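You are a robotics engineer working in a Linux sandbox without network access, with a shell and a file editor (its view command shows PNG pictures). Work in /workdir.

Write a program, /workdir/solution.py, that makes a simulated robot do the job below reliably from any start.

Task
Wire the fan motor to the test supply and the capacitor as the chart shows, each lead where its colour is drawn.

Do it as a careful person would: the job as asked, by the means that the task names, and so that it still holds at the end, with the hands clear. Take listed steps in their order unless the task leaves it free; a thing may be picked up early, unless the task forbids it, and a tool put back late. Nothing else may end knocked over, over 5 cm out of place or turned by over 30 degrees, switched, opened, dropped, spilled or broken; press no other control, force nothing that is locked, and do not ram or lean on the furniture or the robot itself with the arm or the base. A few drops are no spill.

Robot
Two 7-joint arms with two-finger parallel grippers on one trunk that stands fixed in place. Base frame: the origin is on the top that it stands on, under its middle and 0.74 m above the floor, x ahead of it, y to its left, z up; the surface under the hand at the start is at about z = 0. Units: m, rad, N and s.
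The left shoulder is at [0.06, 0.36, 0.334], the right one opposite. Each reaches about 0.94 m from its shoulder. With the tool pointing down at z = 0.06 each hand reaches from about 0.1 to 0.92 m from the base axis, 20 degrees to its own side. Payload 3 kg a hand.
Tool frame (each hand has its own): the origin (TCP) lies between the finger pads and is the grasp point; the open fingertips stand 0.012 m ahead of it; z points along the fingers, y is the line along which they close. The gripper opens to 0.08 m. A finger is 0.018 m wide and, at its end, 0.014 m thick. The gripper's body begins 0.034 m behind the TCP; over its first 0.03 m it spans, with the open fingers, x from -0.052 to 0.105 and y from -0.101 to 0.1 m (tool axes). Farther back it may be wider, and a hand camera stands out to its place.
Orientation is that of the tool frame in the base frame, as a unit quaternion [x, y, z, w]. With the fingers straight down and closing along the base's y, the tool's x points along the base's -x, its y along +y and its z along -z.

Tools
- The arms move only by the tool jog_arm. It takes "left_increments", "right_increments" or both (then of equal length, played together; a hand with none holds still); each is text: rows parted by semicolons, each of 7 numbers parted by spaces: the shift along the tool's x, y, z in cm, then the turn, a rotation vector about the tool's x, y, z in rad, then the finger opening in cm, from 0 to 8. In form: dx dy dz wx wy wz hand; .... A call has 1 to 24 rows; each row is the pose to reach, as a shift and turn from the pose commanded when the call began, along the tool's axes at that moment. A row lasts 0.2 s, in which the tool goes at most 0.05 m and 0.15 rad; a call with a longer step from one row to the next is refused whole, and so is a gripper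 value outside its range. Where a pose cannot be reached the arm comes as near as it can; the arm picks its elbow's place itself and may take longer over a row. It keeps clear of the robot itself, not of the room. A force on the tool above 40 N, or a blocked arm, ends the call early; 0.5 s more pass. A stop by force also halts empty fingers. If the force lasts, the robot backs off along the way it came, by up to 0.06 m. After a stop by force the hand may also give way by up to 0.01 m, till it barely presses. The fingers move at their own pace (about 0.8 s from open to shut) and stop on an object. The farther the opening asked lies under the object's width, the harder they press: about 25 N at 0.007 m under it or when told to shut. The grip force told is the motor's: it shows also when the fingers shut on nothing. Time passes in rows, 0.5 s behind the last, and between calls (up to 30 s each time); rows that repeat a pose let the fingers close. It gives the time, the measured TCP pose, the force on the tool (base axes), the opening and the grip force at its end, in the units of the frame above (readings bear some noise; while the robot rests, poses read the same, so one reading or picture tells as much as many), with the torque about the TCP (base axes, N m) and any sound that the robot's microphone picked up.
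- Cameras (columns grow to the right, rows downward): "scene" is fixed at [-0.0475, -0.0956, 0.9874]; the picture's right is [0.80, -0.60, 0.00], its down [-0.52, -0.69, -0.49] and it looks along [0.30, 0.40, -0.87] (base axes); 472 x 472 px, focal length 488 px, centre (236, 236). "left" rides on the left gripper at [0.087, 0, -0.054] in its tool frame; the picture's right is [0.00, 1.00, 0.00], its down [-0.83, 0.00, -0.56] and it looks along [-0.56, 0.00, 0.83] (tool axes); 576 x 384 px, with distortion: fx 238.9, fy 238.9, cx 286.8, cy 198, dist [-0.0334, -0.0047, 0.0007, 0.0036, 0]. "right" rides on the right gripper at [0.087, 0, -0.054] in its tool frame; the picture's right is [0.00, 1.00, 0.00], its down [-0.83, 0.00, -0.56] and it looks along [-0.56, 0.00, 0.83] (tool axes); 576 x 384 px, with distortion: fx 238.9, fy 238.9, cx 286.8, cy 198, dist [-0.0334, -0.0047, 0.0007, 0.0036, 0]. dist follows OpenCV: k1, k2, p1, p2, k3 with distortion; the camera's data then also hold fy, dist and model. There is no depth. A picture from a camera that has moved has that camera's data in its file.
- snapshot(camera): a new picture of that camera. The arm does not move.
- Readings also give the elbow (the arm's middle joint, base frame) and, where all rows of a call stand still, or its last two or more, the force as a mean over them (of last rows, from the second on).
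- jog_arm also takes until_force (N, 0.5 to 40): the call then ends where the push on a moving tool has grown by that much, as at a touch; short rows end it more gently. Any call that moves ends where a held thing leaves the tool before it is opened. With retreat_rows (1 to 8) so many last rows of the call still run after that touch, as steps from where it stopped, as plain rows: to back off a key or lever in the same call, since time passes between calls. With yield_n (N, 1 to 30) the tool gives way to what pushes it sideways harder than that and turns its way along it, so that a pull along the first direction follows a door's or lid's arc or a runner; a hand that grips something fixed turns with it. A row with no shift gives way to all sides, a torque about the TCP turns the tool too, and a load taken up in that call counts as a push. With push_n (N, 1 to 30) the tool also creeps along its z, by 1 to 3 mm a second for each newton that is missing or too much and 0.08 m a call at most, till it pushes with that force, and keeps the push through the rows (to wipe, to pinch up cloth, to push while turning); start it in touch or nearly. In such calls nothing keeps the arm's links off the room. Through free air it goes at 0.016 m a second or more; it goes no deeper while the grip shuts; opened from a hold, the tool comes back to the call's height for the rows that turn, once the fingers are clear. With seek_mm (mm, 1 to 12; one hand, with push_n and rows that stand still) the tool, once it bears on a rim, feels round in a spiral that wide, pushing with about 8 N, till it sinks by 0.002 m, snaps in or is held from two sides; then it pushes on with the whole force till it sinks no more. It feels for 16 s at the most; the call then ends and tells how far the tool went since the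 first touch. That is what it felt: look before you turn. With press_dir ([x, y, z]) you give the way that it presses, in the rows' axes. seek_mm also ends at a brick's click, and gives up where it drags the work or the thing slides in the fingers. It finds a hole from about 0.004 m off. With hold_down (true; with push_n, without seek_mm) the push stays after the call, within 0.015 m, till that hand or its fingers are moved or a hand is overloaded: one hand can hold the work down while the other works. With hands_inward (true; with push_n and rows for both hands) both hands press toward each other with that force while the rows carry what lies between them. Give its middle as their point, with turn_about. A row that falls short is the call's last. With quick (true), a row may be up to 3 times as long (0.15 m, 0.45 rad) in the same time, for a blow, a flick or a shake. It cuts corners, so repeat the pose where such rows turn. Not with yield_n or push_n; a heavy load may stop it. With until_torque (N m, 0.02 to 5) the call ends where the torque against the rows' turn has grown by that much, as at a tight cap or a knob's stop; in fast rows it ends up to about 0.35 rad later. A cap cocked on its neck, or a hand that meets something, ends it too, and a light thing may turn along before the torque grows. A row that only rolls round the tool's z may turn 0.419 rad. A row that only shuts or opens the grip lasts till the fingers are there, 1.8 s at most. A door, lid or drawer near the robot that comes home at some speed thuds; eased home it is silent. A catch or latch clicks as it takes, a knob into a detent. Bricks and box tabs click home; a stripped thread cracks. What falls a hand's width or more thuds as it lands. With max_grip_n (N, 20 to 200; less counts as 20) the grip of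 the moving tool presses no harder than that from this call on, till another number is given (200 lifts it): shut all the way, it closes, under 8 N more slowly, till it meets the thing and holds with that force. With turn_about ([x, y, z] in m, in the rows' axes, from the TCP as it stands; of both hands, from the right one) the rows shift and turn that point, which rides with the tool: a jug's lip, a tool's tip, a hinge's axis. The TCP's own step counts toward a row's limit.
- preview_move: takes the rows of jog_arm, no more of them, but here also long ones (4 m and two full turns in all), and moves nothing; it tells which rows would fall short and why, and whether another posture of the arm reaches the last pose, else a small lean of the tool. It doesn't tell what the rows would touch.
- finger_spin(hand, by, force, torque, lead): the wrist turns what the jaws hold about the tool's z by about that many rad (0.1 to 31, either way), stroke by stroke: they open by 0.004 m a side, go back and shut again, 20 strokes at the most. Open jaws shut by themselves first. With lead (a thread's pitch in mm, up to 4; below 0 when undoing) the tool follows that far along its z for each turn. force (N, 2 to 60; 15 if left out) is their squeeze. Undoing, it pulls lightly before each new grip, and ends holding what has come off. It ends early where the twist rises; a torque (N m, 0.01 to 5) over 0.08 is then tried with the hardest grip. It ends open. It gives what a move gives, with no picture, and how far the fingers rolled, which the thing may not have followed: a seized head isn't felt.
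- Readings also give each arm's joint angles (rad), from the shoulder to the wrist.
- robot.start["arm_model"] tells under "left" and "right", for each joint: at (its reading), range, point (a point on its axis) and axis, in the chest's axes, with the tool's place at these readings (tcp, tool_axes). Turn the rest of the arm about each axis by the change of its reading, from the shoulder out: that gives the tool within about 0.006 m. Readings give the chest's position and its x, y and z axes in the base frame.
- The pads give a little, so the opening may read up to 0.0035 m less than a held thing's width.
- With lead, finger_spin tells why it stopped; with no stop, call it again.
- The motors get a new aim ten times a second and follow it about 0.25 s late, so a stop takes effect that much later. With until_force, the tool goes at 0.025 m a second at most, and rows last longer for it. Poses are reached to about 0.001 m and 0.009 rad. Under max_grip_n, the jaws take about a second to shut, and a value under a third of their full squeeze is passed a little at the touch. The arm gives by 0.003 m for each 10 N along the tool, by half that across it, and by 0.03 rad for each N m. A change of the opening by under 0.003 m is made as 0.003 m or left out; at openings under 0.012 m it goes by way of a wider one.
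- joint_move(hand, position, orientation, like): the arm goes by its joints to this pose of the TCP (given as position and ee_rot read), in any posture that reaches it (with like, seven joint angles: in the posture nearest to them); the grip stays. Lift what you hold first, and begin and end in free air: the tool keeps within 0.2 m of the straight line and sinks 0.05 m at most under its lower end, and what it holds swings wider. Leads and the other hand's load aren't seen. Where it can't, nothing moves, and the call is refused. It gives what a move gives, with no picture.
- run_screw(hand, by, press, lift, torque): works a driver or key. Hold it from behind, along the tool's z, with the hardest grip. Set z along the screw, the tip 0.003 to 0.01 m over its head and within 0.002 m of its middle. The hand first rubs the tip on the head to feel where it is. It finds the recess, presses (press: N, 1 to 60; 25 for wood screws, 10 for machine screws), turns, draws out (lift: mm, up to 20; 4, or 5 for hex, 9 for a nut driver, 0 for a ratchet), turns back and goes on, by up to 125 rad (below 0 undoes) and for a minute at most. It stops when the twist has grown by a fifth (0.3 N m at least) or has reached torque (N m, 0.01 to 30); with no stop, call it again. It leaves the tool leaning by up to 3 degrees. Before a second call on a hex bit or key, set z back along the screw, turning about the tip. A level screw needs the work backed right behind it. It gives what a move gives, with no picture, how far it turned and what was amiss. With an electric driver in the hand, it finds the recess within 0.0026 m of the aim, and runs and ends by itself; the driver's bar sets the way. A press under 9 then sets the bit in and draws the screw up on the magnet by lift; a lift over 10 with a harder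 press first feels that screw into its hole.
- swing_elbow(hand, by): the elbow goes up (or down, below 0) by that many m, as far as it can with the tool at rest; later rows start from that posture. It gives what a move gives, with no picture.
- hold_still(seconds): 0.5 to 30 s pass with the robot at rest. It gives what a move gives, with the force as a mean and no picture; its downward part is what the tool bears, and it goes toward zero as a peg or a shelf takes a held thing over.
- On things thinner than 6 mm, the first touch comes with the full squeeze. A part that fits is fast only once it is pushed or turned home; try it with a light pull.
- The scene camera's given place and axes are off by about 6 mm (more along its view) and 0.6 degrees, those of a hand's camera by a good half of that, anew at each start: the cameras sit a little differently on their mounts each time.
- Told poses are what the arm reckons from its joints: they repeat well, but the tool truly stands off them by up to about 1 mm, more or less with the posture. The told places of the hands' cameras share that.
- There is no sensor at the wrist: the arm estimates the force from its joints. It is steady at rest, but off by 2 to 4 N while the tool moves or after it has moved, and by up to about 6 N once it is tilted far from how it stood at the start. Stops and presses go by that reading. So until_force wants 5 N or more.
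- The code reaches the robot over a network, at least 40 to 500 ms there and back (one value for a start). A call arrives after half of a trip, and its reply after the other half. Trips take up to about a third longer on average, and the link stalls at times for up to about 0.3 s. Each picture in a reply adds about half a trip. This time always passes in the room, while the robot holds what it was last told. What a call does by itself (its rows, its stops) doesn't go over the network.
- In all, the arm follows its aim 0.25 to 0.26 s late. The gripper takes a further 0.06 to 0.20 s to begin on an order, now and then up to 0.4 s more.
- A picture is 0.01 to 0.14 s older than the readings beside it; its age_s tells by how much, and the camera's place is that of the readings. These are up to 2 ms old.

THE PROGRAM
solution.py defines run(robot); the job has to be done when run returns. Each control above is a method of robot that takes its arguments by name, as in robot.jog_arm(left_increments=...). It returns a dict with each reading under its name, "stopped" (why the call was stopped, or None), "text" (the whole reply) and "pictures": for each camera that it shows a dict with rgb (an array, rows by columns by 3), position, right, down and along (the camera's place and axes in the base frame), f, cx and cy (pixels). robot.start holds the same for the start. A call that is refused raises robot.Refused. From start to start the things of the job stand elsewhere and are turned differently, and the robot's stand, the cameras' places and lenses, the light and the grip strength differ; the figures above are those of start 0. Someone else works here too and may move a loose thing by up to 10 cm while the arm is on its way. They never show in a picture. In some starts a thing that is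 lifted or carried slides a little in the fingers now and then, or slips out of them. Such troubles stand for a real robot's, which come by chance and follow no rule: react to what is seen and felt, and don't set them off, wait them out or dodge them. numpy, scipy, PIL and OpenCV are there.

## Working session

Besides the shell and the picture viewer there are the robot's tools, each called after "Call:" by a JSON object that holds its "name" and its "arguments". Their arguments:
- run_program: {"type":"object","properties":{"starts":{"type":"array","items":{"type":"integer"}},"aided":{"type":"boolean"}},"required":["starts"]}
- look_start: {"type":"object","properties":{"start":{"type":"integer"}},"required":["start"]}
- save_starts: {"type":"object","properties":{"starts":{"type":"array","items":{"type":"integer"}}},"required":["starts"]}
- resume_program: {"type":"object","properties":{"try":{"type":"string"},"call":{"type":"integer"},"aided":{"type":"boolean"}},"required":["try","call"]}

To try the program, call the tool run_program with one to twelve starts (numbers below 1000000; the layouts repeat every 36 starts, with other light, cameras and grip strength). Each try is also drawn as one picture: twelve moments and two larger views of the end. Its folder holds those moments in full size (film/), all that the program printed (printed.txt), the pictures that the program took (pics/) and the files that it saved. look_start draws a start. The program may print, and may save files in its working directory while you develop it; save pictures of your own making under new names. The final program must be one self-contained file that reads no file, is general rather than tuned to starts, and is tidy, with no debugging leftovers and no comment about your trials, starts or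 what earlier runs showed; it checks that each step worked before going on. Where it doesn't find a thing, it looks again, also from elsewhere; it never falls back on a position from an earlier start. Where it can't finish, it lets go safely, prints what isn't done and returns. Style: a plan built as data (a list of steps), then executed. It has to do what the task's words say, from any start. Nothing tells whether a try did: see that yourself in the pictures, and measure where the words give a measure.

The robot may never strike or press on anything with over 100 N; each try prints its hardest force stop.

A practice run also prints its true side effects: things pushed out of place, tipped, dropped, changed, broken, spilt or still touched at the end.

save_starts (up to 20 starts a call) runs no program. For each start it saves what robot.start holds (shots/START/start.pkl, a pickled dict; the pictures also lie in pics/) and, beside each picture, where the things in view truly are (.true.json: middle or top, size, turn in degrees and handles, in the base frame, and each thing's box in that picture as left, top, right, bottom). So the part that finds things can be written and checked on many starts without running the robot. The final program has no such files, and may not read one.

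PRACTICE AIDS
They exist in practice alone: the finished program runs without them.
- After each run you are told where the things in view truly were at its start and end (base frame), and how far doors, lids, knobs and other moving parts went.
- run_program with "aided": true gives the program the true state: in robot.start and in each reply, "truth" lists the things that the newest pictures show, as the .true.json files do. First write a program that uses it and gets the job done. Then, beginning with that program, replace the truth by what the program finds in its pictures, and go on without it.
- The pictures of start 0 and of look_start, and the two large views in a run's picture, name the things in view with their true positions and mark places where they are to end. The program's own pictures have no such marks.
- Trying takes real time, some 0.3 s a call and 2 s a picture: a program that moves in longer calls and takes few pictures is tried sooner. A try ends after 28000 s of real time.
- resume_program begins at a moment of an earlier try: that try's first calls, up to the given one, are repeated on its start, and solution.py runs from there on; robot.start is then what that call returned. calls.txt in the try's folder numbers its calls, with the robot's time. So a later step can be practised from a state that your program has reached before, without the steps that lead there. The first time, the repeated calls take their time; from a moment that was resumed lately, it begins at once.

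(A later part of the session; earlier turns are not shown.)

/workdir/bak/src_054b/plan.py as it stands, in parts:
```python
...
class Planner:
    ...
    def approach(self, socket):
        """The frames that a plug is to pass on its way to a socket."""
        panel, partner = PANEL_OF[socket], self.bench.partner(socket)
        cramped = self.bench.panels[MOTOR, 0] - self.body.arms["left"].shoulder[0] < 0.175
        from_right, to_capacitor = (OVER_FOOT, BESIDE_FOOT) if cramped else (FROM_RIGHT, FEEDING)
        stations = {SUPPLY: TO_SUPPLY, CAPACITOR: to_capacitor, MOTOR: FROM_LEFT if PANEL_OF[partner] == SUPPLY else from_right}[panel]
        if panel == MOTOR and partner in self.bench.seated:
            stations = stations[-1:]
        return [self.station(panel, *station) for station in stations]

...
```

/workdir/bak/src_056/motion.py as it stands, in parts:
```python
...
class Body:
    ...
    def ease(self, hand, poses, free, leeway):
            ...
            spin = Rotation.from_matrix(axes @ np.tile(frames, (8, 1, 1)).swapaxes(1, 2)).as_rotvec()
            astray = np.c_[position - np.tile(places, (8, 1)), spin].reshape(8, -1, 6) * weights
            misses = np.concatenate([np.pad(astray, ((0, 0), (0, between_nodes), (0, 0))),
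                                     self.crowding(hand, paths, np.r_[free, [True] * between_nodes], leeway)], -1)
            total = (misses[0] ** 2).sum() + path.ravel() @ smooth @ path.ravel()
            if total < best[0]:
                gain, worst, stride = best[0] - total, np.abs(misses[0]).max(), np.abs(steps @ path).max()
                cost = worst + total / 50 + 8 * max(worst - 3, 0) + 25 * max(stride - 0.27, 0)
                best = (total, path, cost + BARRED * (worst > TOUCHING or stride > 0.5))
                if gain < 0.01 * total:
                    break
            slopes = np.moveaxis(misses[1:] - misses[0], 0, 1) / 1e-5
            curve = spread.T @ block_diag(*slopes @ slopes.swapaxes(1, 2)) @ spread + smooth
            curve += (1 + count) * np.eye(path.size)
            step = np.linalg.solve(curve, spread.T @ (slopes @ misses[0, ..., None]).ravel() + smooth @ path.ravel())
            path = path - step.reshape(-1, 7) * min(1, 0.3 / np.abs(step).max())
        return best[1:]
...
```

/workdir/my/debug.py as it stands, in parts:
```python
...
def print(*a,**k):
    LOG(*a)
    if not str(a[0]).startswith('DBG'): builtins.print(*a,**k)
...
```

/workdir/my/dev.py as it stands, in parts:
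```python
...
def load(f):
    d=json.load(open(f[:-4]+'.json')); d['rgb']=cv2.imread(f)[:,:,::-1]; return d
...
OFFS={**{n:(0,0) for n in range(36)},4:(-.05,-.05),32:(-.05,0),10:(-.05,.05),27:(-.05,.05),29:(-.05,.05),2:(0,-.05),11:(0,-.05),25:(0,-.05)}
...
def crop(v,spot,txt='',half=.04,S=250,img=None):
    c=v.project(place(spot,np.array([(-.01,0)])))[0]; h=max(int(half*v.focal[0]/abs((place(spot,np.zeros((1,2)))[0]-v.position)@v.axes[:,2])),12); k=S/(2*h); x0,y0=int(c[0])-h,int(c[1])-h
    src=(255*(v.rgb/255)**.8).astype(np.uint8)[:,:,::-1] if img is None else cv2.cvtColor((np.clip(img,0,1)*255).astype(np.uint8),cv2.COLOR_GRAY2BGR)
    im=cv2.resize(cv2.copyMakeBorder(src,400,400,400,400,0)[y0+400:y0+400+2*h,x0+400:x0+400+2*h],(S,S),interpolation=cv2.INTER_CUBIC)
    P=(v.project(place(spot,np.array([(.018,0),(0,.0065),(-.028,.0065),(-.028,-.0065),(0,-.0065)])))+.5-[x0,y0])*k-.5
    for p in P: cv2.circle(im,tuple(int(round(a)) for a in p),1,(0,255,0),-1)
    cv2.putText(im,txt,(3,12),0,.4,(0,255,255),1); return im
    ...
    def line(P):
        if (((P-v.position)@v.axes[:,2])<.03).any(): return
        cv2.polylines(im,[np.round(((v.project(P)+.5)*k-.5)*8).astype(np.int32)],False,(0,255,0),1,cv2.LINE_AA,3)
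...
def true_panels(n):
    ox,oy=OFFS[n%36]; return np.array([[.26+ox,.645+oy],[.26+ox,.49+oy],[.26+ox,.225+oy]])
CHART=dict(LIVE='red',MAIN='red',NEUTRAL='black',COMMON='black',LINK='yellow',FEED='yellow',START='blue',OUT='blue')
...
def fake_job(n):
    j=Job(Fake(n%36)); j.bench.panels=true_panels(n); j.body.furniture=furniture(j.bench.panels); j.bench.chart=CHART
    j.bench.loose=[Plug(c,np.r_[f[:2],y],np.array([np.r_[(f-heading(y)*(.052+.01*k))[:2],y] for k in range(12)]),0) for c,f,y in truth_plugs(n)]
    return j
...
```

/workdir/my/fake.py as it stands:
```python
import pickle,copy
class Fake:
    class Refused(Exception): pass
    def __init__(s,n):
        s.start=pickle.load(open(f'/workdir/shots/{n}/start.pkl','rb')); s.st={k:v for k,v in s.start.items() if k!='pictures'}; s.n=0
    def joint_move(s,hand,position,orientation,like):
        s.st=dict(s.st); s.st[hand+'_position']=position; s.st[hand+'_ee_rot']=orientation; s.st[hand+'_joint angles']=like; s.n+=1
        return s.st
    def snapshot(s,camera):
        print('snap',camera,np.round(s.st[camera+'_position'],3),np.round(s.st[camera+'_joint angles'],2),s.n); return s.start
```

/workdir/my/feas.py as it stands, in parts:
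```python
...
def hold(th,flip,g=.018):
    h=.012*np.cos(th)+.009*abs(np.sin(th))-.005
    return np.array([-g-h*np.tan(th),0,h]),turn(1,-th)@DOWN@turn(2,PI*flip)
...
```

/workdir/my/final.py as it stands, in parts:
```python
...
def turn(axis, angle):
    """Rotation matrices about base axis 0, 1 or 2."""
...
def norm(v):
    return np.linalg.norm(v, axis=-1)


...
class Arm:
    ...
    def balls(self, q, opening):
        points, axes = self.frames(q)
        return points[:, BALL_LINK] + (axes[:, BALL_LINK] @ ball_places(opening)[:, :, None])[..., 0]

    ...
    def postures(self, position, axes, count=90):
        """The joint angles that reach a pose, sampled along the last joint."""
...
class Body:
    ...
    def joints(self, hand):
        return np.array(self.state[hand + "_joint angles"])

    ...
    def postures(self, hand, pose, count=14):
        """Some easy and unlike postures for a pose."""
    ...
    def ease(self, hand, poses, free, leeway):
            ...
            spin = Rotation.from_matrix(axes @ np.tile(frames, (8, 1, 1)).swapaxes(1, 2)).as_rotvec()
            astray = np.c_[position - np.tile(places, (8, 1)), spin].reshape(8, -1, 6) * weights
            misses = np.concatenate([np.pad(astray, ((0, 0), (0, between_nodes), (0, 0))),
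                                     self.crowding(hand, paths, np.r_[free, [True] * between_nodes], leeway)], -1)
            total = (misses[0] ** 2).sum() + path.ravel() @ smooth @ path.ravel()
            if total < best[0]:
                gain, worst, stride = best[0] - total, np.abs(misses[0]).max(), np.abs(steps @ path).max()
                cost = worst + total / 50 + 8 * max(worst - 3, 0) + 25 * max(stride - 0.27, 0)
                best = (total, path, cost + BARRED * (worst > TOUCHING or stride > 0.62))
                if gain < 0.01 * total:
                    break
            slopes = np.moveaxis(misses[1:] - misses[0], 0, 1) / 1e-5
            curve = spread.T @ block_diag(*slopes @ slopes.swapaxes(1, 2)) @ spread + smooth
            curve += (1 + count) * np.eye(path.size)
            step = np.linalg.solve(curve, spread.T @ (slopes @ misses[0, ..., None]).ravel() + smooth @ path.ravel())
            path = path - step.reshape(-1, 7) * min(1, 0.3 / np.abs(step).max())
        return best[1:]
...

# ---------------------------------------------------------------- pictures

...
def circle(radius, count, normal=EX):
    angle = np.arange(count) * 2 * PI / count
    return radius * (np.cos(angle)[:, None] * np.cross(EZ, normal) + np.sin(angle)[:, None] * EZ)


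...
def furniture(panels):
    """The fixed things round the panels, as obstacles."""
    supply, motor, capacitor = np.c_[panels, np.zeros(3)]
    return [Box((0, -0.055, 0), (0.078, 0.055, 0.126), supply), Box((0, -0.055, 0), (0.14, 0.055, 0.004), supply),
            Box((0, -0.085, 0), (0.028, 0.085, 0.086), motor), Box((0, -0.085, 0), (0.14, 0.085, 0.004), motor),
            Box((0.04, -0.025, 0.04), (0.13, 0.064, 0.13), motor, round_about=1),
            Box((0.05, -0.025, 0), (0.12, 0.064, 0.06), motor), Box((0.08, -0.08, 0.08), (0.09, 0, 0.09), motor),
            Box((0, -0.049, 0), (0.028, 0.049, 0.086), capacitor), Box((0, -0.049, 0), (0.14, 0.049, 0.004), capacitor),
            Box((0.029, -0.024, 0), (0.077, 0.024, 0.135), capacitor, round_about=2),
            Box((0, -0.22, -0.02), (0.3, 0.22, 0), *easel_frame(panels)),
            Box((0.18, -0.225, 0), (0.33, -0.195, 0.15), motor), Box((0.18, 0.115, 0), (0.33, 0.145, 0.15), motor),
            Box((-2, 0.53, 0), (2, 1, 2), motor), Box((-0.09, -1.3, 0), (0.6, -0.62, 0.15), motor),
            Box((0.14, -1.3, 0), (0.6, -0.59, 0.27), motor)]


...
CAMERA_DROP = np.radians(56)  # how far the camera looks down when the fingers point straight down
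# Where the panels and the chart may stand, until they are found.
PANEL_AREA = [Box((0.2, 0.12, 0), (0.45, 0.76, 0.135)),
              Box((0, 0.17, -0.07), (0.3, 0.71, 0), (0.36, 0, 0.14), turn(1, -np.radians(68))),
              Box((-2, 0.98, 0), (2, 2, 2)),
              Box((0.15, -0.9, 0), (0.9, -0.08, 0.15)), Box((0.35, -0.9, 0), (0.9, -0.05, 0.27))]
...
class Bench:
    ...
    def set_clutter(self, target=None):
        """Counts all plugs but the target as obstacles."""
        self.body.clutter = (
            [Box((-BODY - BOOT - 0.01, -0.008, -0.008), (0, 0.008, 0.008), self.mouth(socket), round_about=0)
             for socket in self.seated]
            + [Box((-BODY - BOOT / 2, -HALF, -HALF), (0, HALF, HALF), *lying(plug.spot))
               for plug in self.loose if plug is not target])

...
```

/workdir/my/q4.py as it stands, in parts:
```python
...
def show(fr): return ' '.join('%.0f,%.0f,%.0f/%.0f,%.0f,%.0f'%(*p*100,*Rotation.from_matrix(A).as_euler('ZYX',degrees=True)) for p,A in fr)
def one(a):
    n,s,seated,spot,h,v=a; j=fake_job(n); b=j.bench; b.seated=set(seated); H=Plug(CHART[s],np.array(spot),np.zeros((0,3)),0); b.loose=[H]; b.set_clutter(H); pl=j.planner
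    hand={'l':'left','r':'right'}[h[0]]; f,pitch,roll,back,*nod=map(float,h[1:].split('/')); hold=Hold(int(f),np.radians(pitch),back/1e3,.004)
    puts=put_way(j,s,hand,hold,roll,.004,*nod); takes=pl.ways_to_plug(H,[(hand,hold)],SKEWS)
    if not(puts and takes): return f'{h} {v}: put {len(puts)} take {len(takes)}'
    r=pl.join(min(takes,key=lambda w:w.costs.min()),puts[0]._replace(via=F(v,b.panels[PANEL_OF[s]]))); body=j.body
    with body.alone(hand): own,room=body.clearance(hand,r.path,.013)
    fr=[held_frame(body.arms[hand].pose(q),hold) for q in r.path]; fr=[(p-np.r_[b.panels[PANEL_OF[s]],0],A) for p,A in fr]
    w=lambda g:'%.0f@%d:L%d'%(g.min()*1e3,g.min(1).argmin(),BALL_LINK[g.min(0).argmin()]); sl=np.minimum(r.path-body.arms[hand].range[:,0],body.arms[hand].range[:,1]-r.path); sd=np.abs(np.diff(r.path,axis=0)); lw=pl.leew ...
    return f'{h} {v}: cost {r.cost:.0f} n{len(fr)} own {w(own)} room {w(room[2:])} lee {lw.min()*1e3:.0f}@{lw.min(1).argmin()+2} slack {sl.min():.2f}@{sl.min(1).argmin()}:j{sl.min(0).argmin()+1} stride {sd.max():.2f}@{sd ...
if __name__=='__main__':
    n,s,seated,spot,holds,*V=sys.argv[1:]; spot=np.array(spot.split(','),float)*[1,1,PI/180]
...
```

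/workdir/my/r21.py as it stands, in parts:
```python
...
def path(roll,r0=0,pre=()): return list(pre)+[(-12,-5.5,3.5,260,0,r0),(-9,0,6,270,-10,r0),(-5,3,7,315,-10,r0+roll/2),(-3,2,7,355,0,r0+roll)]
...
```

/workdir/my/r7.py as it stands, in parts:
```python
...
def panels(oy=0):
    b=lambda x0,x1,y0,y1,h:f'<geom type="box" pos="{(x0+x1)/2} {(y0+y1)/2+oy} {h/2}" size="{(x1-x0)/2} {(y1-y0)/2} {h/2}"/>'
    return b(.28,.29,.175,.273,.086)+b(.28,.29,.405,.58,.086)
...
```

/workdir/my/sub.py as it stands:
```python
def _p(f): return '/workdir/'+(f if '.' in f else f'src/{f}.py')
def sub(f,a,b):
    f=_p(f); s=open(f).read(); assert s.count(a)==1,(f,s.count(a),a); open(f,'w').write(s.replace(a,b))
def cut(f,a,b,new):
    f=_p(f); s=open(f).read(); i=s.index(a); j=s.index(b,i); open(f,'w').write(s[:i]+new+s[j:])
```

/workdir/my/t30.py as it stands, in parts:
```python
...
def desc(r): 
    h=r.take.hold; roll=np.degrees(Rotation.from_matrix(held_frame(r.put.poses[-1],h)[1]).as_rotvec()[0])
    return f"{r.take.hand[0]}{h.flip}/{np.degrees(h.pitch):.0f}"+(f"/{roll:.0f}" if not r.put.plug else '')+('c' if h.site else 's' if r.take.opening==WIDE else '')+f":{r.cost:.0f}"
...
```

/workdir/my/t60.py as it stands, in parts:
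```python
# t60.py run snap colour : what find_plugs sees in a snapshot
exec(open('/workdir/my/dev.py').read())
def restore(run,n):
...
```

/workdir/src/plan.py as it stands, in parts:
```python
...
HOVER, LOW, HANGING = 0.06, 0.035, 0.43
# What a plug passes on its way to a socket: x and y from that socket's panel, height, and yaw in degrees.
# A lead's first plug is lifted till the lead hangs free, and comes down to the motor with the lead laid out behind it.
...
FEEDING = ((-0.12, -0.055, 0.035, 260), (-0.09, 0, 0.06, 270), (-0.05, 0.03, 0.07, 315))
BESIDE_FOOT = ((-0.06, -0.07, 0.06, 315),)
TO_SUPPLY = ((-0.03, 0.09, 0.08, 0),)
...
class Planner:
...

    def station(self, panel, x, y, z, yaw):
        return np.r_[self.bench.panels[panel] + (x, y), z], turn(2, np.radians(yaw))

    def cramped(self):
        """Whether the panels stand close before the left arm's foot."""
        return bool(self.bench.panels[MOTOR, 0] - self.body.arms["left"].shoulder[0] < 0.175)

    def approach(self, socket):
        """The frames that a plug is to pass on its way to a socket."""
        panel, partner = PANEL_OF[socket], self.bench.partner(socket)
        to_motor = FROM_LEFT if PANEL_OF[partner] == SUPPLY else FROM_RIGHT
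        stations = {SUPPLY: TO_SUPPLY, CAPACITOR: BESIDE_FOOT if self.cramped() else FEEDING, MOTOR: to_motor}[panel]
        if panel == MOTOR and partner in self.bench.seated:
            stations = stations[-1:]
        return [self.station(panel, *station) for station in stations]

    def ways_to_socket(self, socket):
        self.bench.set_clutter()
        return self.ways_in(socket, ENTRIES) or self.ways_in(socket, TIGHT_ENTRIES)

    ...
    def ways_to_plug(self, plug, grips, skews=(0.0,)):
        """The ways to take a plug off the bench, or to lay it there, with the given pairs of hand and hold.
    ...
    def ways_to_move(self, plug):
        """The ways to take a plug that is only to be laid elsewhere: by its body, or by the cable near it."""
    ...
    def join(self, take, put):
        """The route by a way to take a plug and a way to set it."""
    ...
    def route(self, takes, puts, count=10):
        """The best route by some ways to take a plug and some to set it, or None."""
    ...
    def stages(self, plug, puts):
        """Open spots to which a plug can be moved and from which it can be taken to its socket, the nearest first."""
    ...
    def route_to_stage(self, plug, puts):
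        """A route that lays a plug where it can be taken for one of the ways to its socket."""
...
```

View /workdir/my/z.png

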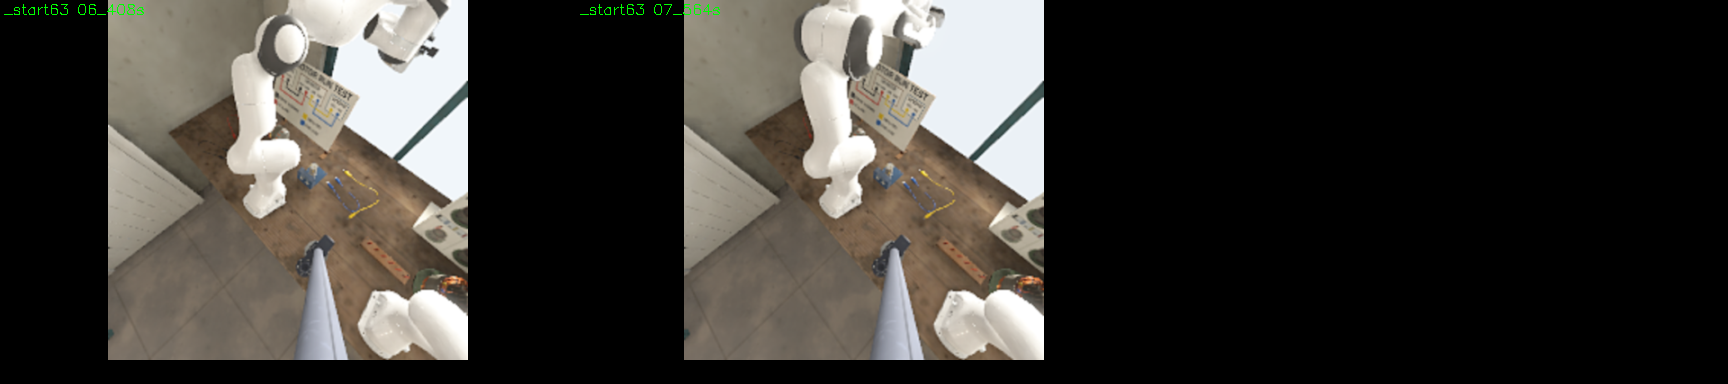

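```bash
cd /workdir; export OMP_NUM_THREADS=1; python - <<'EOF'
exec(open('/workdir/my/dev.py').read())
import pickle
ims=[]
for n in (0,27):
    st=pickle.load(open(f'/workdir/shots/{n}/start.pkl','rb')); p=st['pictures']['scene']; k=2
    im=cv2.resize((255*(np.asarray(p['rgb'])/255.)**.6).astype(np.uint8)[...,::-1],None,fx=k,fy=k,interpolation=cv2.INTER_CUBIC).copy()
    def T(P):
        d=np.array(P,float)-p['position']; z=d@p['along']; return tuple((k*np.array([p['cx']+p['f']*(d@p['right'])/z,p['cy']+p['f']*(d@p['down'])/z])).astype(int).tolist())
    fx,my=true_panels(n)[1]
    for dx,c in((.3,(0,255,255)),(.35,(0,255,0)),(.4,(0,0,255))):
        cv2.line(im,T((fx+dx,-.4,0)),T((fx+dx,my+.53,0)),c,1); cv2.putText(im,str(dx),T((fx+dx,.1,0)),0,.5,c,1)
        cv2.line(im,T((fx+dx,my+.53,0)),T((fx+dx,my+.53,.6)),c,1)
    cv2.line(im,T((-.1,my+.53,0)),T((fx+.4,my+.53,0)),(255,0,0),1)
    ims.append(im[:760,130:])
cv2.imwrite('/workdir/my/z.png',np.hstack(ims))
S=[pickle.load(open(f'/workdir/shots/{n}/start.pkl','rb')) for n in range(36)]
for h in HANDS:
    m=[(Arm(h,s).balls(np.array(s[h+'_joint angles']),.08)[0,:,0]+RADII).max()-true_panels(n)[1,0] for n,s in enumerate(S)]; print(h,np.max(m).round(3),(Arm(h,S[0]).balls(PARKED[h],.08)[0,:,0]+RADII).max().round(3))
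EOF
```

```text
left 0.254 0.386
right 0.472 0.536
```

View /workdir/my/z.png

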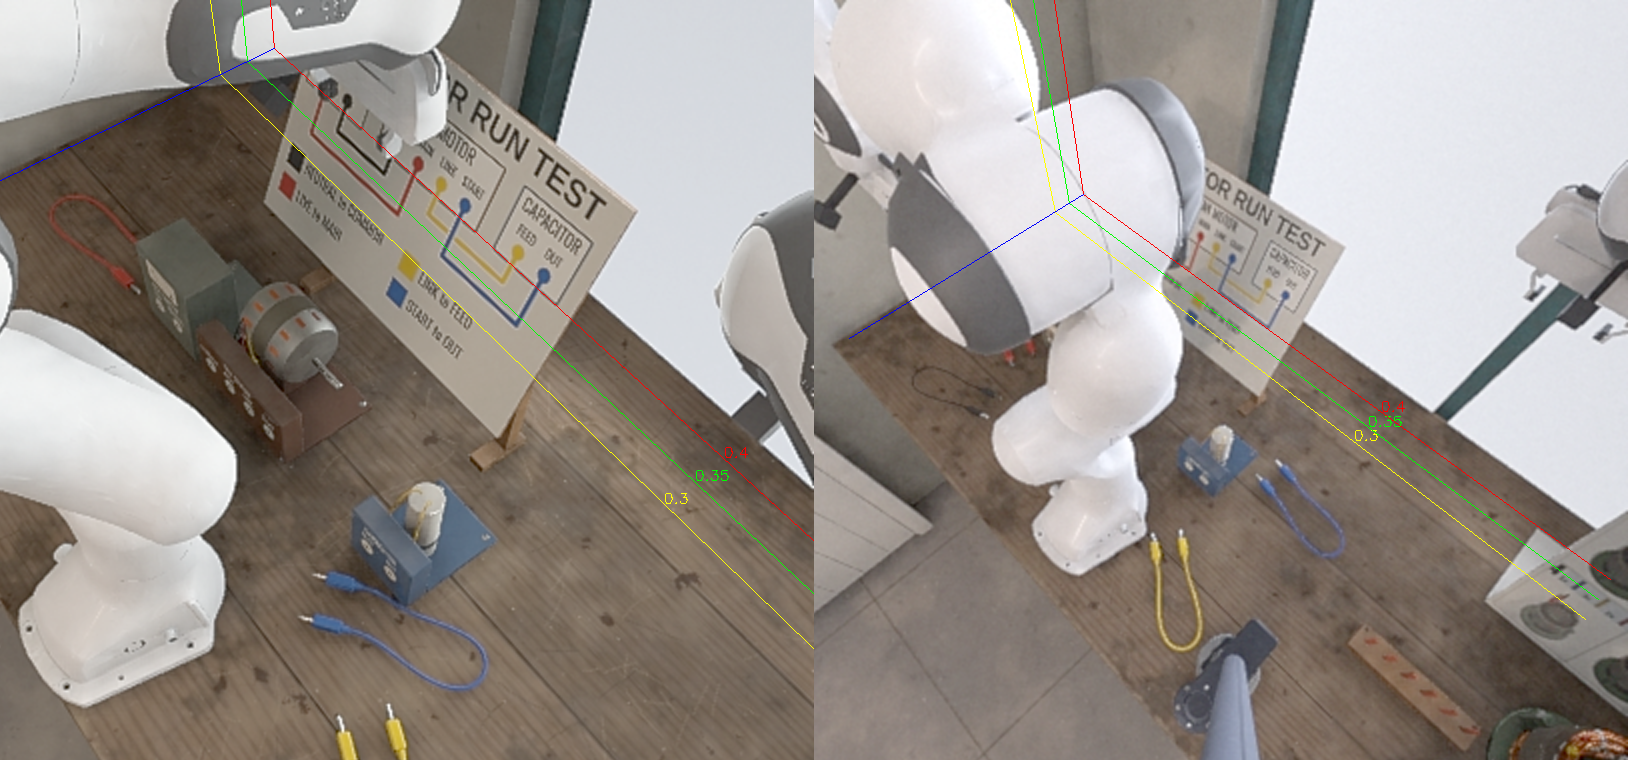

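```bash
cd /workdir; export OMP_NUM_THREADS=1; python - <<'EOF'
exec(open('/workdir/my/dev.py').read())
import pickle
S={n:pickle.load(open(f'/workdir/shots/{n}/start.pkl','rb'))['pictures']['scene'] for n in range(36)}
def T(p,P):
    d=np.array(P,float)-p['position']; z=d@p['along']; return np.array([p['cx']+p['f']*(d@p['right'])/z,p['cy']+p['f']*(d@p['down'])/z])
p=S[27]; u,v=(930-814+130)/2,527/2
ray=np.array(p['along'])+(u-p['cx'])/p['f']*np.array(p['right'])+(v-p['cy'])/p['f']*np.array(p['down'])
pts={z:p['position']+ray*(z-p['position'][2])/ray[2]-np.r_[OFFS[27],0] for z in(-.74,-.4,-.1,.2,.5)}; print({z:q.round(2).tolist() for z,q in pts.items()})
good=[n for n in S if (T(S[n],pts[-.1]+np.r_[OFFS[n],0])>25).all() and T(S[n],pts[-.1]+np.r_[OFFS[n],0])[1]<450]
print({n:(np.array(S[n]['position'])-np.r_[OFFS[n],0]).round(2).tolist() for n in good})
good.sort(key=lambda n:-norm(np.array(S[n]['position'])-np.r_[OFFS[n],0]-p['position']+np.r_[OFFS[27],0]))
ims=[]
for n in [27]+good[:2]:
    im=(255*(np.asarray(S[n]['rgb'])/255.)**.7).astype(np.uint8)[...,::-1].copy()
    for z,q in pts.items():
        c=tuple(T(S[n],q+np.r_[OFFS[n],0]).astype(int).tolist()); cv2.circle(im,c,2,(0,0,255),-1)
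        if n!=27: cv2.putText(im,str(z),c,0,.35,(0,0,255),1)
    ims.append(cv2.resize(im,(520,520)))
cv2.imwrite('/workdir/my/z.png',np.hstack(ims))
EOF
```

```text
{-0.74: [-0.26, 0.93, -0.74], -0.4: [-0.22, 0.74, -0.4], -0.1: [-0.18, 0.56, -0.1], 0.2: [-0.15, 0.39, 0.2], 0.5: [-0.11, 0.22, 0.5]}
{2: [-0.11, 0.09, 0.88], 3: [-0.11, 0.04, 0.89], 4: [-0.06, 0.09, 0.89], 5: [-0.07, 0.61, 1.11], 6: [-0.1, 0.04, 0.9], 7: [-0.11, 0.04, 0.89], 8: [-0.17, 0.36, 1.47], 9: [-0.11, 0.04, 0.89], 10: [-0.06, -0.0, 0.89], 11: [-0.11, 0.08, 0.88], 13: [-0.21, 0.88, 0.96], 14: [-0.11, 0.05, 0.89], 15: [-0.11, 0.04, 0.88], 16: [-0.11, 0.04, 0.89], 17: [-0.11, 0.04, 0.89], 18: [-0.15, -0.32, 0.68], 19: [-0.11, 0.04, 0.89], 20: [-0.1, 0.04, 0.89], 21: [-0.11, 0.04, 0.89], 22: [-0.11, 0.04, 0.89], 23: [-0.11, 0.04, 0.88], 24: [-0.03, -0.23, 0.89], 25: [-0.11, 0.09, 0.89], 27: [-0.07, -0.01, 0.89], 28: [-0.16, 0.91, 0.98], 29: [-0.05, 0.67, 1.11], 30: [-0.11, 0.04, 0.89], 31: [-0.11, 0.04, 0.89], 32: [-0.06, 0.03, 0.88], 33: [-0.11, 0.04, 0.89], 34: [-0.11, 0.04, 0.89], 35: [-0.1, 0.04, 0.89]}
```

View /workdir/my/z.png

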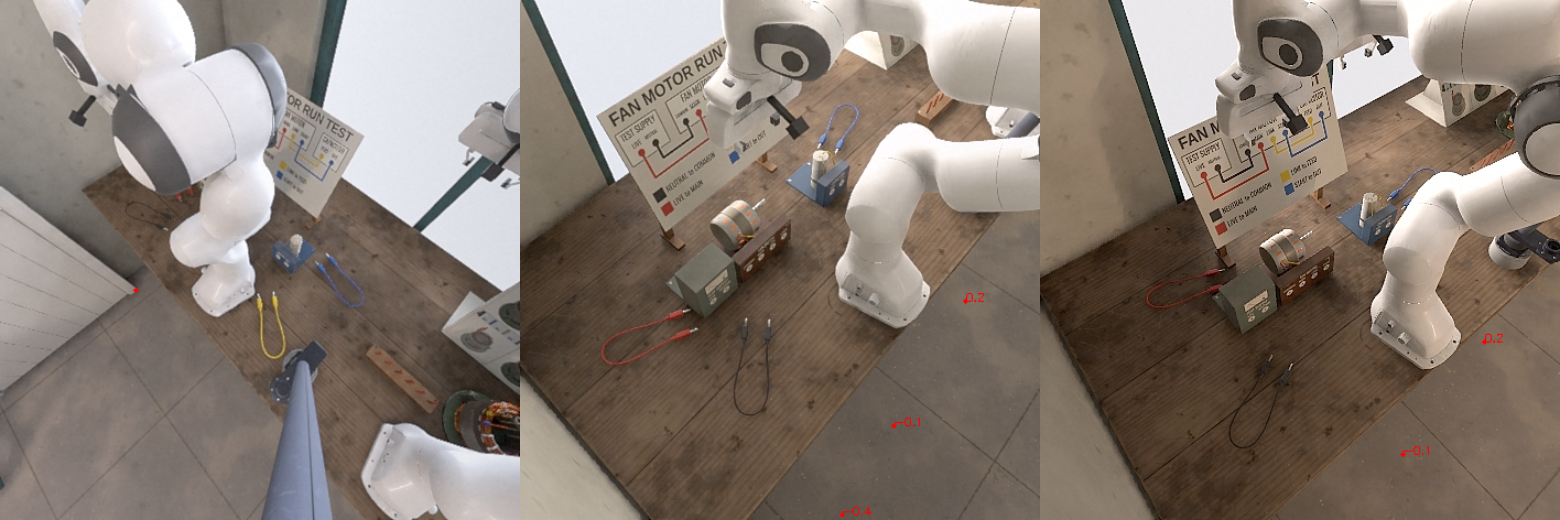

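```bash
cd /workdir; export OMP_NUM_THREADS=1
cat > my/wall_patch.py <<'EOF'
exec(open('/workdir/my/sub.py').read())
sub('panels','''Box((0.14, -1.3, 0), (0.6, -0.59, 0.27), motor)]''','''Box((0.14, -1.3, 0), (0.6, -0.59, 0.27), motor), Box((0.43, -2, -1), (2, 2, 2), motor),
            Box((-2, 0.41, -1), (-0.49, 2, 2), motor)]''')
sub('panels','"""The fixed things round the panels, as obstacles."""','"""The panels and the fixed things round them, out to the room\'s walls, as obstacles."""')
sub('bench','Box((-2, 0.98, 0), (2, 2, 2)),','Box((-2, 0.98, 0), (2, 2, 2)), Box((0.64, -2, -1), (2, 2, 2)), Box((-2, 0.85, -1), (-0.23, 2, 2)),')
sub('bench','# Where the panels and the chart may stand','# Where the panels, the chart and the walls may stand')
EOF
python my/wall_patch.py
cat > my/t81.py <<'EOF'
exec(open('/workdir/my/t30.py').read().split("def one")[0]); P=builtins.print
j=fake_job(27); b=j.bench; b.loose=[]; P(j.body.arms['left'].range.round(2).tolist())
for s,seated in(('LINK',[]),('START',['LINK','FEED'])):
    b.seated=set(seated)
    W=sorted(j.planner.ways_to_socket(s),key=lambda w:w.costs.min())
    for w in [w for w in W if not w.hold.flip][:4]+[w for w in W if w.hold.flip][:2]:
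        o=np.argsort(w.costs); P(s,f"{w.hold.flip}/{np.degrees(w.hold.pitch):.0f}",' '.join(','.join('%.1f'%x for x in w.postures[i])+':%.0f'%w.costs[i] for i in o[:4]))
EOF
python my/t81.py
V=1 python my/q4.py 27 LINK "" .425,.165,80 l0/10/-15/20,l0/5/-15/24 "-2,-50,43/60 -3,-43,33/60 -2,-33,22/45,-15 0,-25,17/15,-30 1,-17,15/0,-35 0,-8,13/0,-20" "-2,-50,43/60 -3,-43,33/60 -2,-33,22/30,-25 0,-25,17/0,-45 1,-17,15/0,-45 0,-8,13/0,-30" | cut -c1-420
```

```text
[[-2.86, 2.86], [-1.73, 1.73], [-2.86, 2.86], [0.1, 3.04], [-2.86, 2.86], [-0.58, 3.12], [-3.65, 2.08]]
LINK 0/10 -1.6,0.2,0.1,2.8,-2.6,-0.4,1.2:1 -1.3,0.2,-0.2,2.8,-2.5,-0.4,1.0:1 0.6,-0.5,-1.6,2.9,2.3,-0.4,-3.4:3 -2.5,0.5,1.5,2.9,2.3,-0.4,-3.4:3
LINK 0/18 -2.0,0.3,0.4,2.8,-2.7,-0.4,1.1:1 1.1,-0.3,-2.7,2.8,-2.7,-0.4,1.1:1 -1.7,0.3,0.0,2.8,-2.4,-0.5,0.9:1 -1.3,0.3,-0.3,2.8,-2.3,-0.5,0.7:2
LINK 0/5 -1.0,0.2,-0.4,2.8,-2.6,-0.4,1.3:1 -0.7,0.2,-0.7,2.8,-2.5,-0.4,1.1:2 -2.4,0.4,1.4,2.8,2.5,-0.4,-3.5:2 0.8,-0.4,-1.8,2.8,2.5,-0.4,-3.5:2
LINK 0/10 -1.6,0.2,0.1,2.7,-2.7,-0.4,1.3:1 -1.3,0.2,-0.2,2.8,-2.6,-0.5,1.1:2 -0.9,0.3,-0.6,2.8,-2.4,-0.5,1.0:2 0.6,-0.6,-1.8,2.8,2.4,-0.5,-3.5:2
LINK 1/35 0.1,0.8,-1.4,2.9,1.3,1.7,0.8:2 0.0,0.3,-1.4,2.9,1.0,1.2,1.0:2 0.5,-0.0,-2.1,3.0,0.8,1.0,1.1:3 -2.6,0.0,1.1,3.0,0.8,1.0,1.1:3
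LINK 1/20 -2.1,0.3,0.5,2.8,-2.6,-0.4,-2.1:2 -2.6,0.6,1.3,2.8,2.7,-0.4,-0.8:2 -1.7,0.3,0.1,2.8,-2.4,-0.5,-2.3:2 1.0,-0.3,-2.7,2.8,-2.6,-0.4,-2.1:2
START 0/12 -1.3,0.2,0.1,2.8,-2.7,-0.4,1.5:4 -1.0,0.2,-0.3,2.8,-2.6,-0.4,1.3:5 0.8,-0.5,-1.8,2.8,2.6,-0.4,-3.5:6 -2.3,0.5,1.4,2.8,2.6,-0.4,-3.5:6
START 0/6 -0.6,0.2,-0.6,2.8,-2.7,-0.4,1.6:5 1.0,-0.3,-1.9,2.8,2.7,-0.4,-3.5:6 -2.1,0.3,1.3,2.8,2.7,-0.4,-3.5:6 0.9,-0.5,-1.7,2.9,2.4,-0.5,-3.2:7
START 0/14 -1.4,0.2,0.1,2.8,-2.7,-0.4,1.4:5 -1.1,0.2,-0.3,2.9,-2.5,-0.4,1.2:6 0.8,-0.5,-1.7,2.8,2.6,-0.4,-3.5:7 -2.4,0.5,1.4,2.8,2.6,-0.4,-3.5:7
START 0/6 -0.8,0.2,-0.4,2.8,-2.7,-0.5,1.6:5 -0.5,0.2,-0.7,2.8,-2.6,-0.5,1.4:5 2.7,-0.2,2.4,2.8,-2.6,-0.5,1.4:5 -2.1,0.4,1.2,2.8,2.6,-0.5,-3.5:5
START 1/0 -0.2,0.2,-0.8,2.8,-2.7,-0.5,-1.5:5 -1.8,0.3,1.0,2.8,2.7,-0.5,-0.4:5 2.8,-0.2,2.5,2.8,-2.8,-0.4,-1.4:6 -2.0,0.4,1.3,2.8,2.5,-0.5,-0.1:6
START 1/6 -0.6,0.2,-0.6,2.8,-2.7,-0.4,-1.5:5 -2.1,0.3,1.3,2.8,2.7,-0.4,-0.4:6 1.0,-0.3,-1.9,2.8,2.7,-0.4,-0.4:6 -2.2,0.5,1.5,2.9,2.4,-0.5,-0.0:7
l0/10/-15/20 -2,-50,43/60 -3,-43,33/60 -2,-33,22/45,-15 0,-25,17/15,-30 1,-17,15/0,-35 0,-8,13/0,-20: cost 183 n52 own 9@40:L8 room -8@40:L8 lee 4@43 slack 0.06@47:j6 stride 0.80@43
    0,-29,20/55,-36,15 -1,-24,20/96,-27,16 -2,-14,22/-144,-64,57 13,-17,21/-153,-27,87 11,8,24/-52,-56,54 13,-10,18/-7,-25,-17 -9,-0,7/24,12,-9 -5,-1,6/12,4,-12
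l0/5/-15/24 -2,-50,43/60 -3,-43,33/60 -2,-33,22/45,-15 0,-25,17/15,-30 1,-17,15/0,-35 0,-8,13/0,-20: cost 182 n52 own 14@47:L6 room -10@40:L8 lee 11@48 slack 0.03@43:j4 stride 0.80@38
    -1,-29,21/55,-43,16 -2,-25,21/95,-34,15 -0,-16,21/-139,-66,46 14,-15,25/-162,-13,63 12,1,20/-81,-33,58 12,-11,15/-24,-28,-7 -3,-5,9/11,8,-14 -5,-1,6/13,3,-11
l0/10/-15/20 -2,-50,43/60 -3,-43,33/60 -2,-33,22/30,-25 0,-25,17/0,-45 1,-17,15/0,-45 0,-8,13/0,-30: cost 162 n53 own 11@48:L8 room 17@39:L8 lee 9@48 slack 0.04@52:j5 stride 1.00@41
    4,-32,12/17,-17,6 6,-32,15/42,-16,-9 5,-23,15/125,17,-10 7,-14,13/-58,-8,4 7,-12,12/-26,-7,-7 9,-17,14/-20,-16,-24 -4,-2,8/18,1,-12 -4,-1,8/19,0,-13
l0/5/-15/24 -2,-50,43/60 -3,-43,33/60 -2,-33,22/30,-25 0,-25,17/0,-45 1,-17,15/0,-45 0,-8,13/0,-30: cost 159 n53 own 14@48:L8 room 16@39:L8 lee 10@48 slack 0.12@47:j6 stride 1.00@41
    4,-32,12/14,-19,8 6,-31,14/38,-22,-5 6,-22,15/123,8,-13 8,-14,12/-55,-12,2 5,-12,12/-20,-8,-8 4,-15,12/-25,-5,-11 -4,-2,8/15,2,-10 -5,-0,7/10,3,-10
```

```bash
cd /workdir; export OMP_NUM_THREADS=1
python - <<'EOF'
exec(open('/workdir/my/sub.py').read())
sub('my/q4.py',"""('\\n    '+show(fr[-16::2]) if os.environ.get('V') else '')""","""(''.join('\\n    '+show([f])+'  '+' '.join('%.2f'%x for x in q) for f,q in zip(fr[-int(os.environ['V'])::2],r.path[-int(os.environ['V'])::2])) if os.environ.get('V') else '')+' q2min %.2f'%np.abs(r.path[-16:,1]).min()""")
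EOF
V=23 python my/q4.py 27 LINK "" .425,.165,80 l1/20/-15/16 "-4.5,-52,43/90 -4.5,-45,33/90 -4,-35,19/75 -2.5,-27,10/15 -2.5,-19,8/0" "-4.5,-52,43/90 -4.5,-45,33/90 -3,-38,19/60 1,-31,13/15,10 4,-23,12/0,15 4,-14,12/0,15 1,-6,12/0,10" | cut -c1-250
```

```text
l1/20/-15/16  -4,-35,19/75 -2.5,-27,10/15 -2.5,-19,8/0: cost 17 n52 own 11@47:L8 room 15@40:L8 lee 14@41 slack 0.08@41:j6 stride 0.49@34
    -4,-37,21/80,-9,-1  -1.11 0.70 2.36 2.82 -0.59 1.45 0.02
    -2,-37,17/76,-13,-6  -1.18 0.50 2.43 2.87 -0.65 1.29 -0.02
    3,-39,11/61,-12,-16  -1.36 0.17 2.53 2.92 -1.03 0.84 0.02
    2,-41,5/28,12,-9  -1.70 -0.14 2.49 2.85 -1.93 0.02 0.12
    -0,-35,8/12,27,-7  -1.76 -0.08 2.24 2.85 -2.41 -0.34 0.03
    -1,-33,10/-6,27,-12  -1.79 0.00 2.16 2.88 -2.55 -0.39 -0.21
    3,-22,10/-12,27,-11  -2.01 -0.07 1.89 2.84 -2.72 -0.49 -0.66
    7,-20,11/-26,15,-14  -1.63 0.04 1.27 2.80 -2.72 -0.47 -1.13
    3,-14,9/-7,15,-19  -1.52 0.15 0.71 2.86 -2.68 -0.40 -1.27
    -1,-10,9/2,14,-21  -1.65 0.16 0.47 2.87 -2.71 -0.43 -1.46
    -3,-3,7/15,10,-18  -1.93 0.23 0.37 2.83 -2.64 -0.38 -1.69
    -2,-2,7/-0,0,-15  -2.09 0.35 0.48 2.76 -2.64 -0.39 -2.06 q2min 0.00
l1/20/-15/16  -3,-38,19/60 1,-31,13/15,10 4,-23,12/0,15 4,-14,12/0,15 1,-6,12/0,10: cost 17 n55 own 13@50:L8 room 16@41:L8 lee 13@50 slack 0.13@50:j6 stride 0.53@35
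    -3,-39,17/59,-9,5  -0.76 0.81 1.99 2.82 -0.88 1.49 -0.12
    -0,-40,11/53,-8,6  -0.61 0.60 1.71 2.81 -1.02 1.22 -0.21
    9,-44,6/33,9,-13  -0.43 0.29 1.12 2.78 -1.72 0.37 -0.20
    3,-36,10/12,21,-12  -0.42 -0.07 0.85 2.88 -2.27 -0.29 -0.12
    4,-33,13/-1,15,-8  -0.32 -0.26 0.74 2.87 -2.46 -0.41 -0.18
    9,-23,15/2,9,-2  -0.53 -0.34 0.55 2.87 -2.64 -0.42 -0.39
    6,-20,11/-2,17,-6  -0.74 -0.14 0.52 2.88 -2.67 -0.40 -0.67
    6,-15,11/-2,17,-7  -0.96 -0.09 0.48 2.88 -2.67 -0.39 -0.93
    5,-11,11/-3,15,-8  -1.18 -0.06 0.44 2.87 -2.67 -0.40 -1.19
    -1,-10,9/0,16,-18  -1.46 0.07 0.34 2.89 -2.70 -0.44 -1.44
    -3,-2,8/10,10,-12  -1.81 0.13 0.32 2.83 -2.64 -0.39 -1.74
    -2,-2,7/-0,0,-15  -2.06 0.34 0.45 2.77 -2.61 -0.39 -2.09 q2min 0.03
```

```bash
cd /workdir; export OMP_NUM_THREADS=1; H="-4.5,-52,43/90 -4.5,-45,33/90"
time python my/q4.py 27 LINK "" .425,.165,80 l1/20/-15/16,l0/10/-15/20 "$H -3,-42,17/70 0,-44,3/30 0,-40,3/15,10 1,-33,9/0,20 5,-22,11/-5,17 5,-12,10/-3,15" "$H -3,-45,17/70 2,-48,3/30 0,-40,3/15 1,-33,8/0,15 5,-22,10/0,12 4,-12,9/0,10" "$H -3,-45,17/70 4,-47,3/30 -1,-40,3/10 -2,-34,6/0,15 0,-27,10/0,20 4,-19,9/0,15 2,-10,8/0,10" "$H -2,-42,17/70 5,-42,5/30,-15 0,-39,3/10,0 -2,-34,6/0,15 0,-27,10/0,20 4,-19,9/0,15 2,-10,8/0,10" | sed 's/  .*: / /' | cut -c1-250
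python my/q4.py 27 START "LINK,FEED" .298,.137,84 l1/6/-12/18/6,l0/6/-12/18/6 "$H -3,-42,17/70 0,-44,3/30 0,-40,3/15,10 1,-33,9/0,20 5,-22,11/-5,17 5,-12,10/-3,15" "$H -3,-45,17/70 2,-48,3/30 0,-40,3/15 1,-33,8/0,15 5,-22,10/0,12 4,-12,9/0,10" "$H -3,-45,17/70 2,-48,3/30 0,-40,3/15 1,-33,9/0,0 5,-22,10/0,0 4,-12,9/0,0" | sed 's/  .*: / /'| cut -c1-250
```

```text
l1/20/-15/16 cost 6 n62 own 12@58:L8 room 16@55:L8 lee 10@49 slack 0.09@49:j6 stride 0.29@48 q2min 0.00
l0/10/-15/20 cost 164 n62 own 8@50:L6 room 10@48:L8 lee 6@49 slack -0.01@50:j6 stride 1.00@35 q2min 0.03
l1/20/-15/16 cost 12 n63 own 10@52:L8 room 17@57:L8 lee 9@60 slack 0.10@59:j6 stride 0.44@59 q2min 0.01
l0/10/-15/20 cost 168 n63 own 9@52:L6 room 11@50:L8 lee 10@60 slack 0.00@52:j6 stride 1.04@38 q2min 0.02
l1/20/-15/16 cost 16 n64 own 13@51:L8 room 16@49:L8 lee 4@51 slack 0.10@60:j6 stride 0.58@61 q2min 0.00
l0/10/-15/20 cost 138 n64 own 9@16:L5 room 12@51:L8 lee 12@60 slack 0.02@53:j6 stride 0.88@22 q2min 0.00
l1/20/-15/16 cost 125 n63 own 16@62:L8 room 13@50:L8 lee 12@51 slack 0.11@59:j6 stride 0.58@60 q2min 0.01
l0/10/-15/20 cost 130 n63 own 9@22:L5 room 11@50:L8 lee 12@59 slack 0.00@52:j6 stride 0.67@15 q2min 0.02
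l1/6/-12/18/6 cost 14 n58 own 6@57:L8 room 11@55:L8 lee 9@56 slack 0.10@47:j6 stride 0.22@56 q2min 0.00
l0/6/-12/18/6 cost 163 n58 own 6@57:L8 room 8@46:L5 lee 10@47 slack 0.00@48:j6 stride 0.99@31 q2min 0.18
l1/6/-12/18/6 cost 13 n59 own 6@58:L8 room 11@56:L8 lee 10@48 slack 0.11@48:j6 stride 0.36@56 q2min 0.00
l0/6/-12/18/6 cost 159 n59 own 6@58:L8 room 13@53:L5 lee 7@57 slack 0.04@57:j6 stride 0.95@36 q2min 0.00
l1/6/-12/18/6 cost 14 n58 own 6@57:L8 room 11@55:L8 lee 10@48 slack 0.10@48:j6 stride 0.31@55 q2min 0.01
l0/6/-12/18/6 cost 158 n58 own 6@57:L8 room 11@46:L8 lee 11@48 slack 0.06@55:j6 stride 0.94@34 q2min 0.00
real	0m21.703s
user	0m35.647s
sys	0m3.162s
```

```bash
cd /workdir; export OMP_NUM_THREADS=1
cat > /tmp/e.py <<'EOF'
exec(open('/workdir/my/sub.py').read())
sub('motion','stride > 0.62)','stride > 0.5)')
sub('plan','BESIDE_FOOT = ','''# Where the foot is close, the first plug dips for the wrist to turn over and passes it pin down; no slack is fed.
ROUND_FOOT = FROM_RIGHT[:2] + ((-0.03, -0.42, 0.17, 70), (0, -0.44, 0.03, 30), (0, -0.4, 0.03, 15, 10),
                               (0.01, -0.33, 0.09, 0, 20), (0.05, -0.22, 0.11, -5, 17), (0.05, -0.12, 0.1, -3, 15))
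BESIDE_FOOT = ''')
sub('plan','''    def station(self, panel, x, y, z, yaw):
        return np.r_[self.bench.panels[panel] + (x, y), z], turn(2, np.radians(yaw))''','''    def station(self, panel, x, y, z, yaw, nod=0):
        return np.r_[self.bench.panels[panel] + (x, y), z], turn(2, np.radians(yaw)) @ turn(1, np.radians(nod))''')
cut('plan','    def cramped(self)','    def approach','')
cut('plan','        to_motor = FROM_LEFT','        if panel == MOTOR and','''        cramped = self.bench.panels[MOTOR, 0] - self.body.arms["left"].shoulder[0] < 0.175
        from_right, to_capacitor = (ROUND_FOOT, BESIDE_FOOT) if cramped else (FROM_RIGHT, FEEDING)
        to_motor = FROM_LEFT if PANEL_OF[partner] == SUPPLY else from_right
        stations = {SUPPLY: TO_SUPPLY, CAPACITOR: to_capacitor, MOTOR: to_motor}[panel]
''')
sub('plan',"height, and yaw in degrees.","height, yaw and nod in degrees.")
EOF
python /tmp/e.py
awk '/GO yellow\(0.432/{f=1} f&&/note|route|no way/{print}' runs/057_start29/log.txt | sed 's/  */ /g' | sed -n 2,12p | cut -c1-130
cat > my/t82.py <<'EOF'
exec(open('/workdir/my/t30.py').read().split("def one")[0]); P=builtins.print
def one(a):
    s,seated,spot=a
    j=fake_job(27); b=j.bench; pl=j.planner; b.seated=set(seated); H=Plug(CHART[s],np.array(spot)*[1,1,PI/180],np.zeros((0,3)),0); b.loose=[H]; t=time.time()
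    puts=pl.ways_to_socket(s); b.set_clutter(H); T=pl.ways_to_plug(H,{p[:2] for p in puts},SKEWS); r=pl.route(T,puts,3)
    o=f'{s} {spot} takes {len(T)} '+(desc(r) if r else 'none')
    if not r and os.environ.get('S'):
        M=pl.ways_to_move(H); r=pl.route_to_stage(H,puts); o+=f' moves {len(M)} '+(desc(r)+str((r.put.plug.spot*[1,1,180/PI]).round(3)) if r else 'NONE '+str([(x.spot*[100,100,180/PI]).round().astype(int).tolist() for x in islice(pl.stages(H,puts),6)]))
    return o+f' {time.time()-t:.0f}s'
if __name__=='__main__':
    with Pool(2) as p:
        for o in p.imap(one,[(sys.argv[1],sys.argv[2].split(','),[float(x) for x in a.split(',')]) for a in sys.argv[3:]]): P(o)
EOF
S=1 python my/t82.py FEED LINK .086,.199,-101 .108,.193,-95; python my/t82.py FEED LINK .14,.17,-90 .15,.18,-60 .17,.19,-30 .12,.17,-120 .15,.16,-90 .16,.17,-60
```

```text
DBG note 35 yel(0.086,0.196,-100)12 blu(0.206,0.176,93)12 blu(0.258,0.180,93)7
DBG route yellow [ 0.045 0.71 -1.833] left 1 8 0.018 None cost 0.3 13.6 324.5 36
DBG route yellow [ 0.095 0.76 -1.833] left 1 8 0.018 None cost 0.2 13.6 258.1 37
DBG route yellow [ 0.045 0.56 -2.88 ] left 1 8 0.018 None cost 0.8 13.6 322.8 38
DBG route yellow [ 0.095 0.71 -0.785] left 1 8 0.018 None cost 0.1 13.6 342.9 30
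DBG route yellow [ 0.045 0.635 -2.88 ] left 1 8 0.018 None cost 0.7 13.6 190.6 39
there is no way to take the yellow lead to FEED
DBG note 36 yel(0.086,0.195,-100)12 blu(0.206,0.176,93)12 blu(0.258,0.180,93)7
DBG route yellow [ 0.045 0.71 -1.833] left 1 8 0.018 None cost 0.3 13.6 324.5 36
DBG route yellow [ 0.095 0.76 -1.833] left 1 8 0.018 None cost 0.2 13.6 258.2 37
DBG route yellow [ 0.045 0.56 -2.88 ] left 1 8 0.018 None cost 0.8 13.6 322.7 38
FEED [0.086, 0.199, -101.0] takes 0 none moves 8 NONE [[7, 56, -105], [7, 64, -105], [44, 44, -75], [7, 71, -105], [10, 56, -45], [44, 49, -135]] 17s
FEED [0.108, 0.193, -95.0] takes 0 none moves 11 NONE [[7, 56, -105], [7, 64, -105], [44, 44, -75], [10, 56, -45], [7, 71, -105], [12, 64, -45]] 26s
FEED [0.14, 0.17, -90.0] takes 0 none 4s
FEED [0.15, 0.18, -60.0] takes 0 none 4s
FEED [0.17, 0.19, -30.0] takes 0 none 4s
FEED [0.12, 0.17, -120.0] takes 0 none 4s
FEED [0.15, 0.16, -90.0] takes 1 r1/10/44s:21 6s
FEED [0.16, 0.17, -60.0] takes 0 none 4s
```

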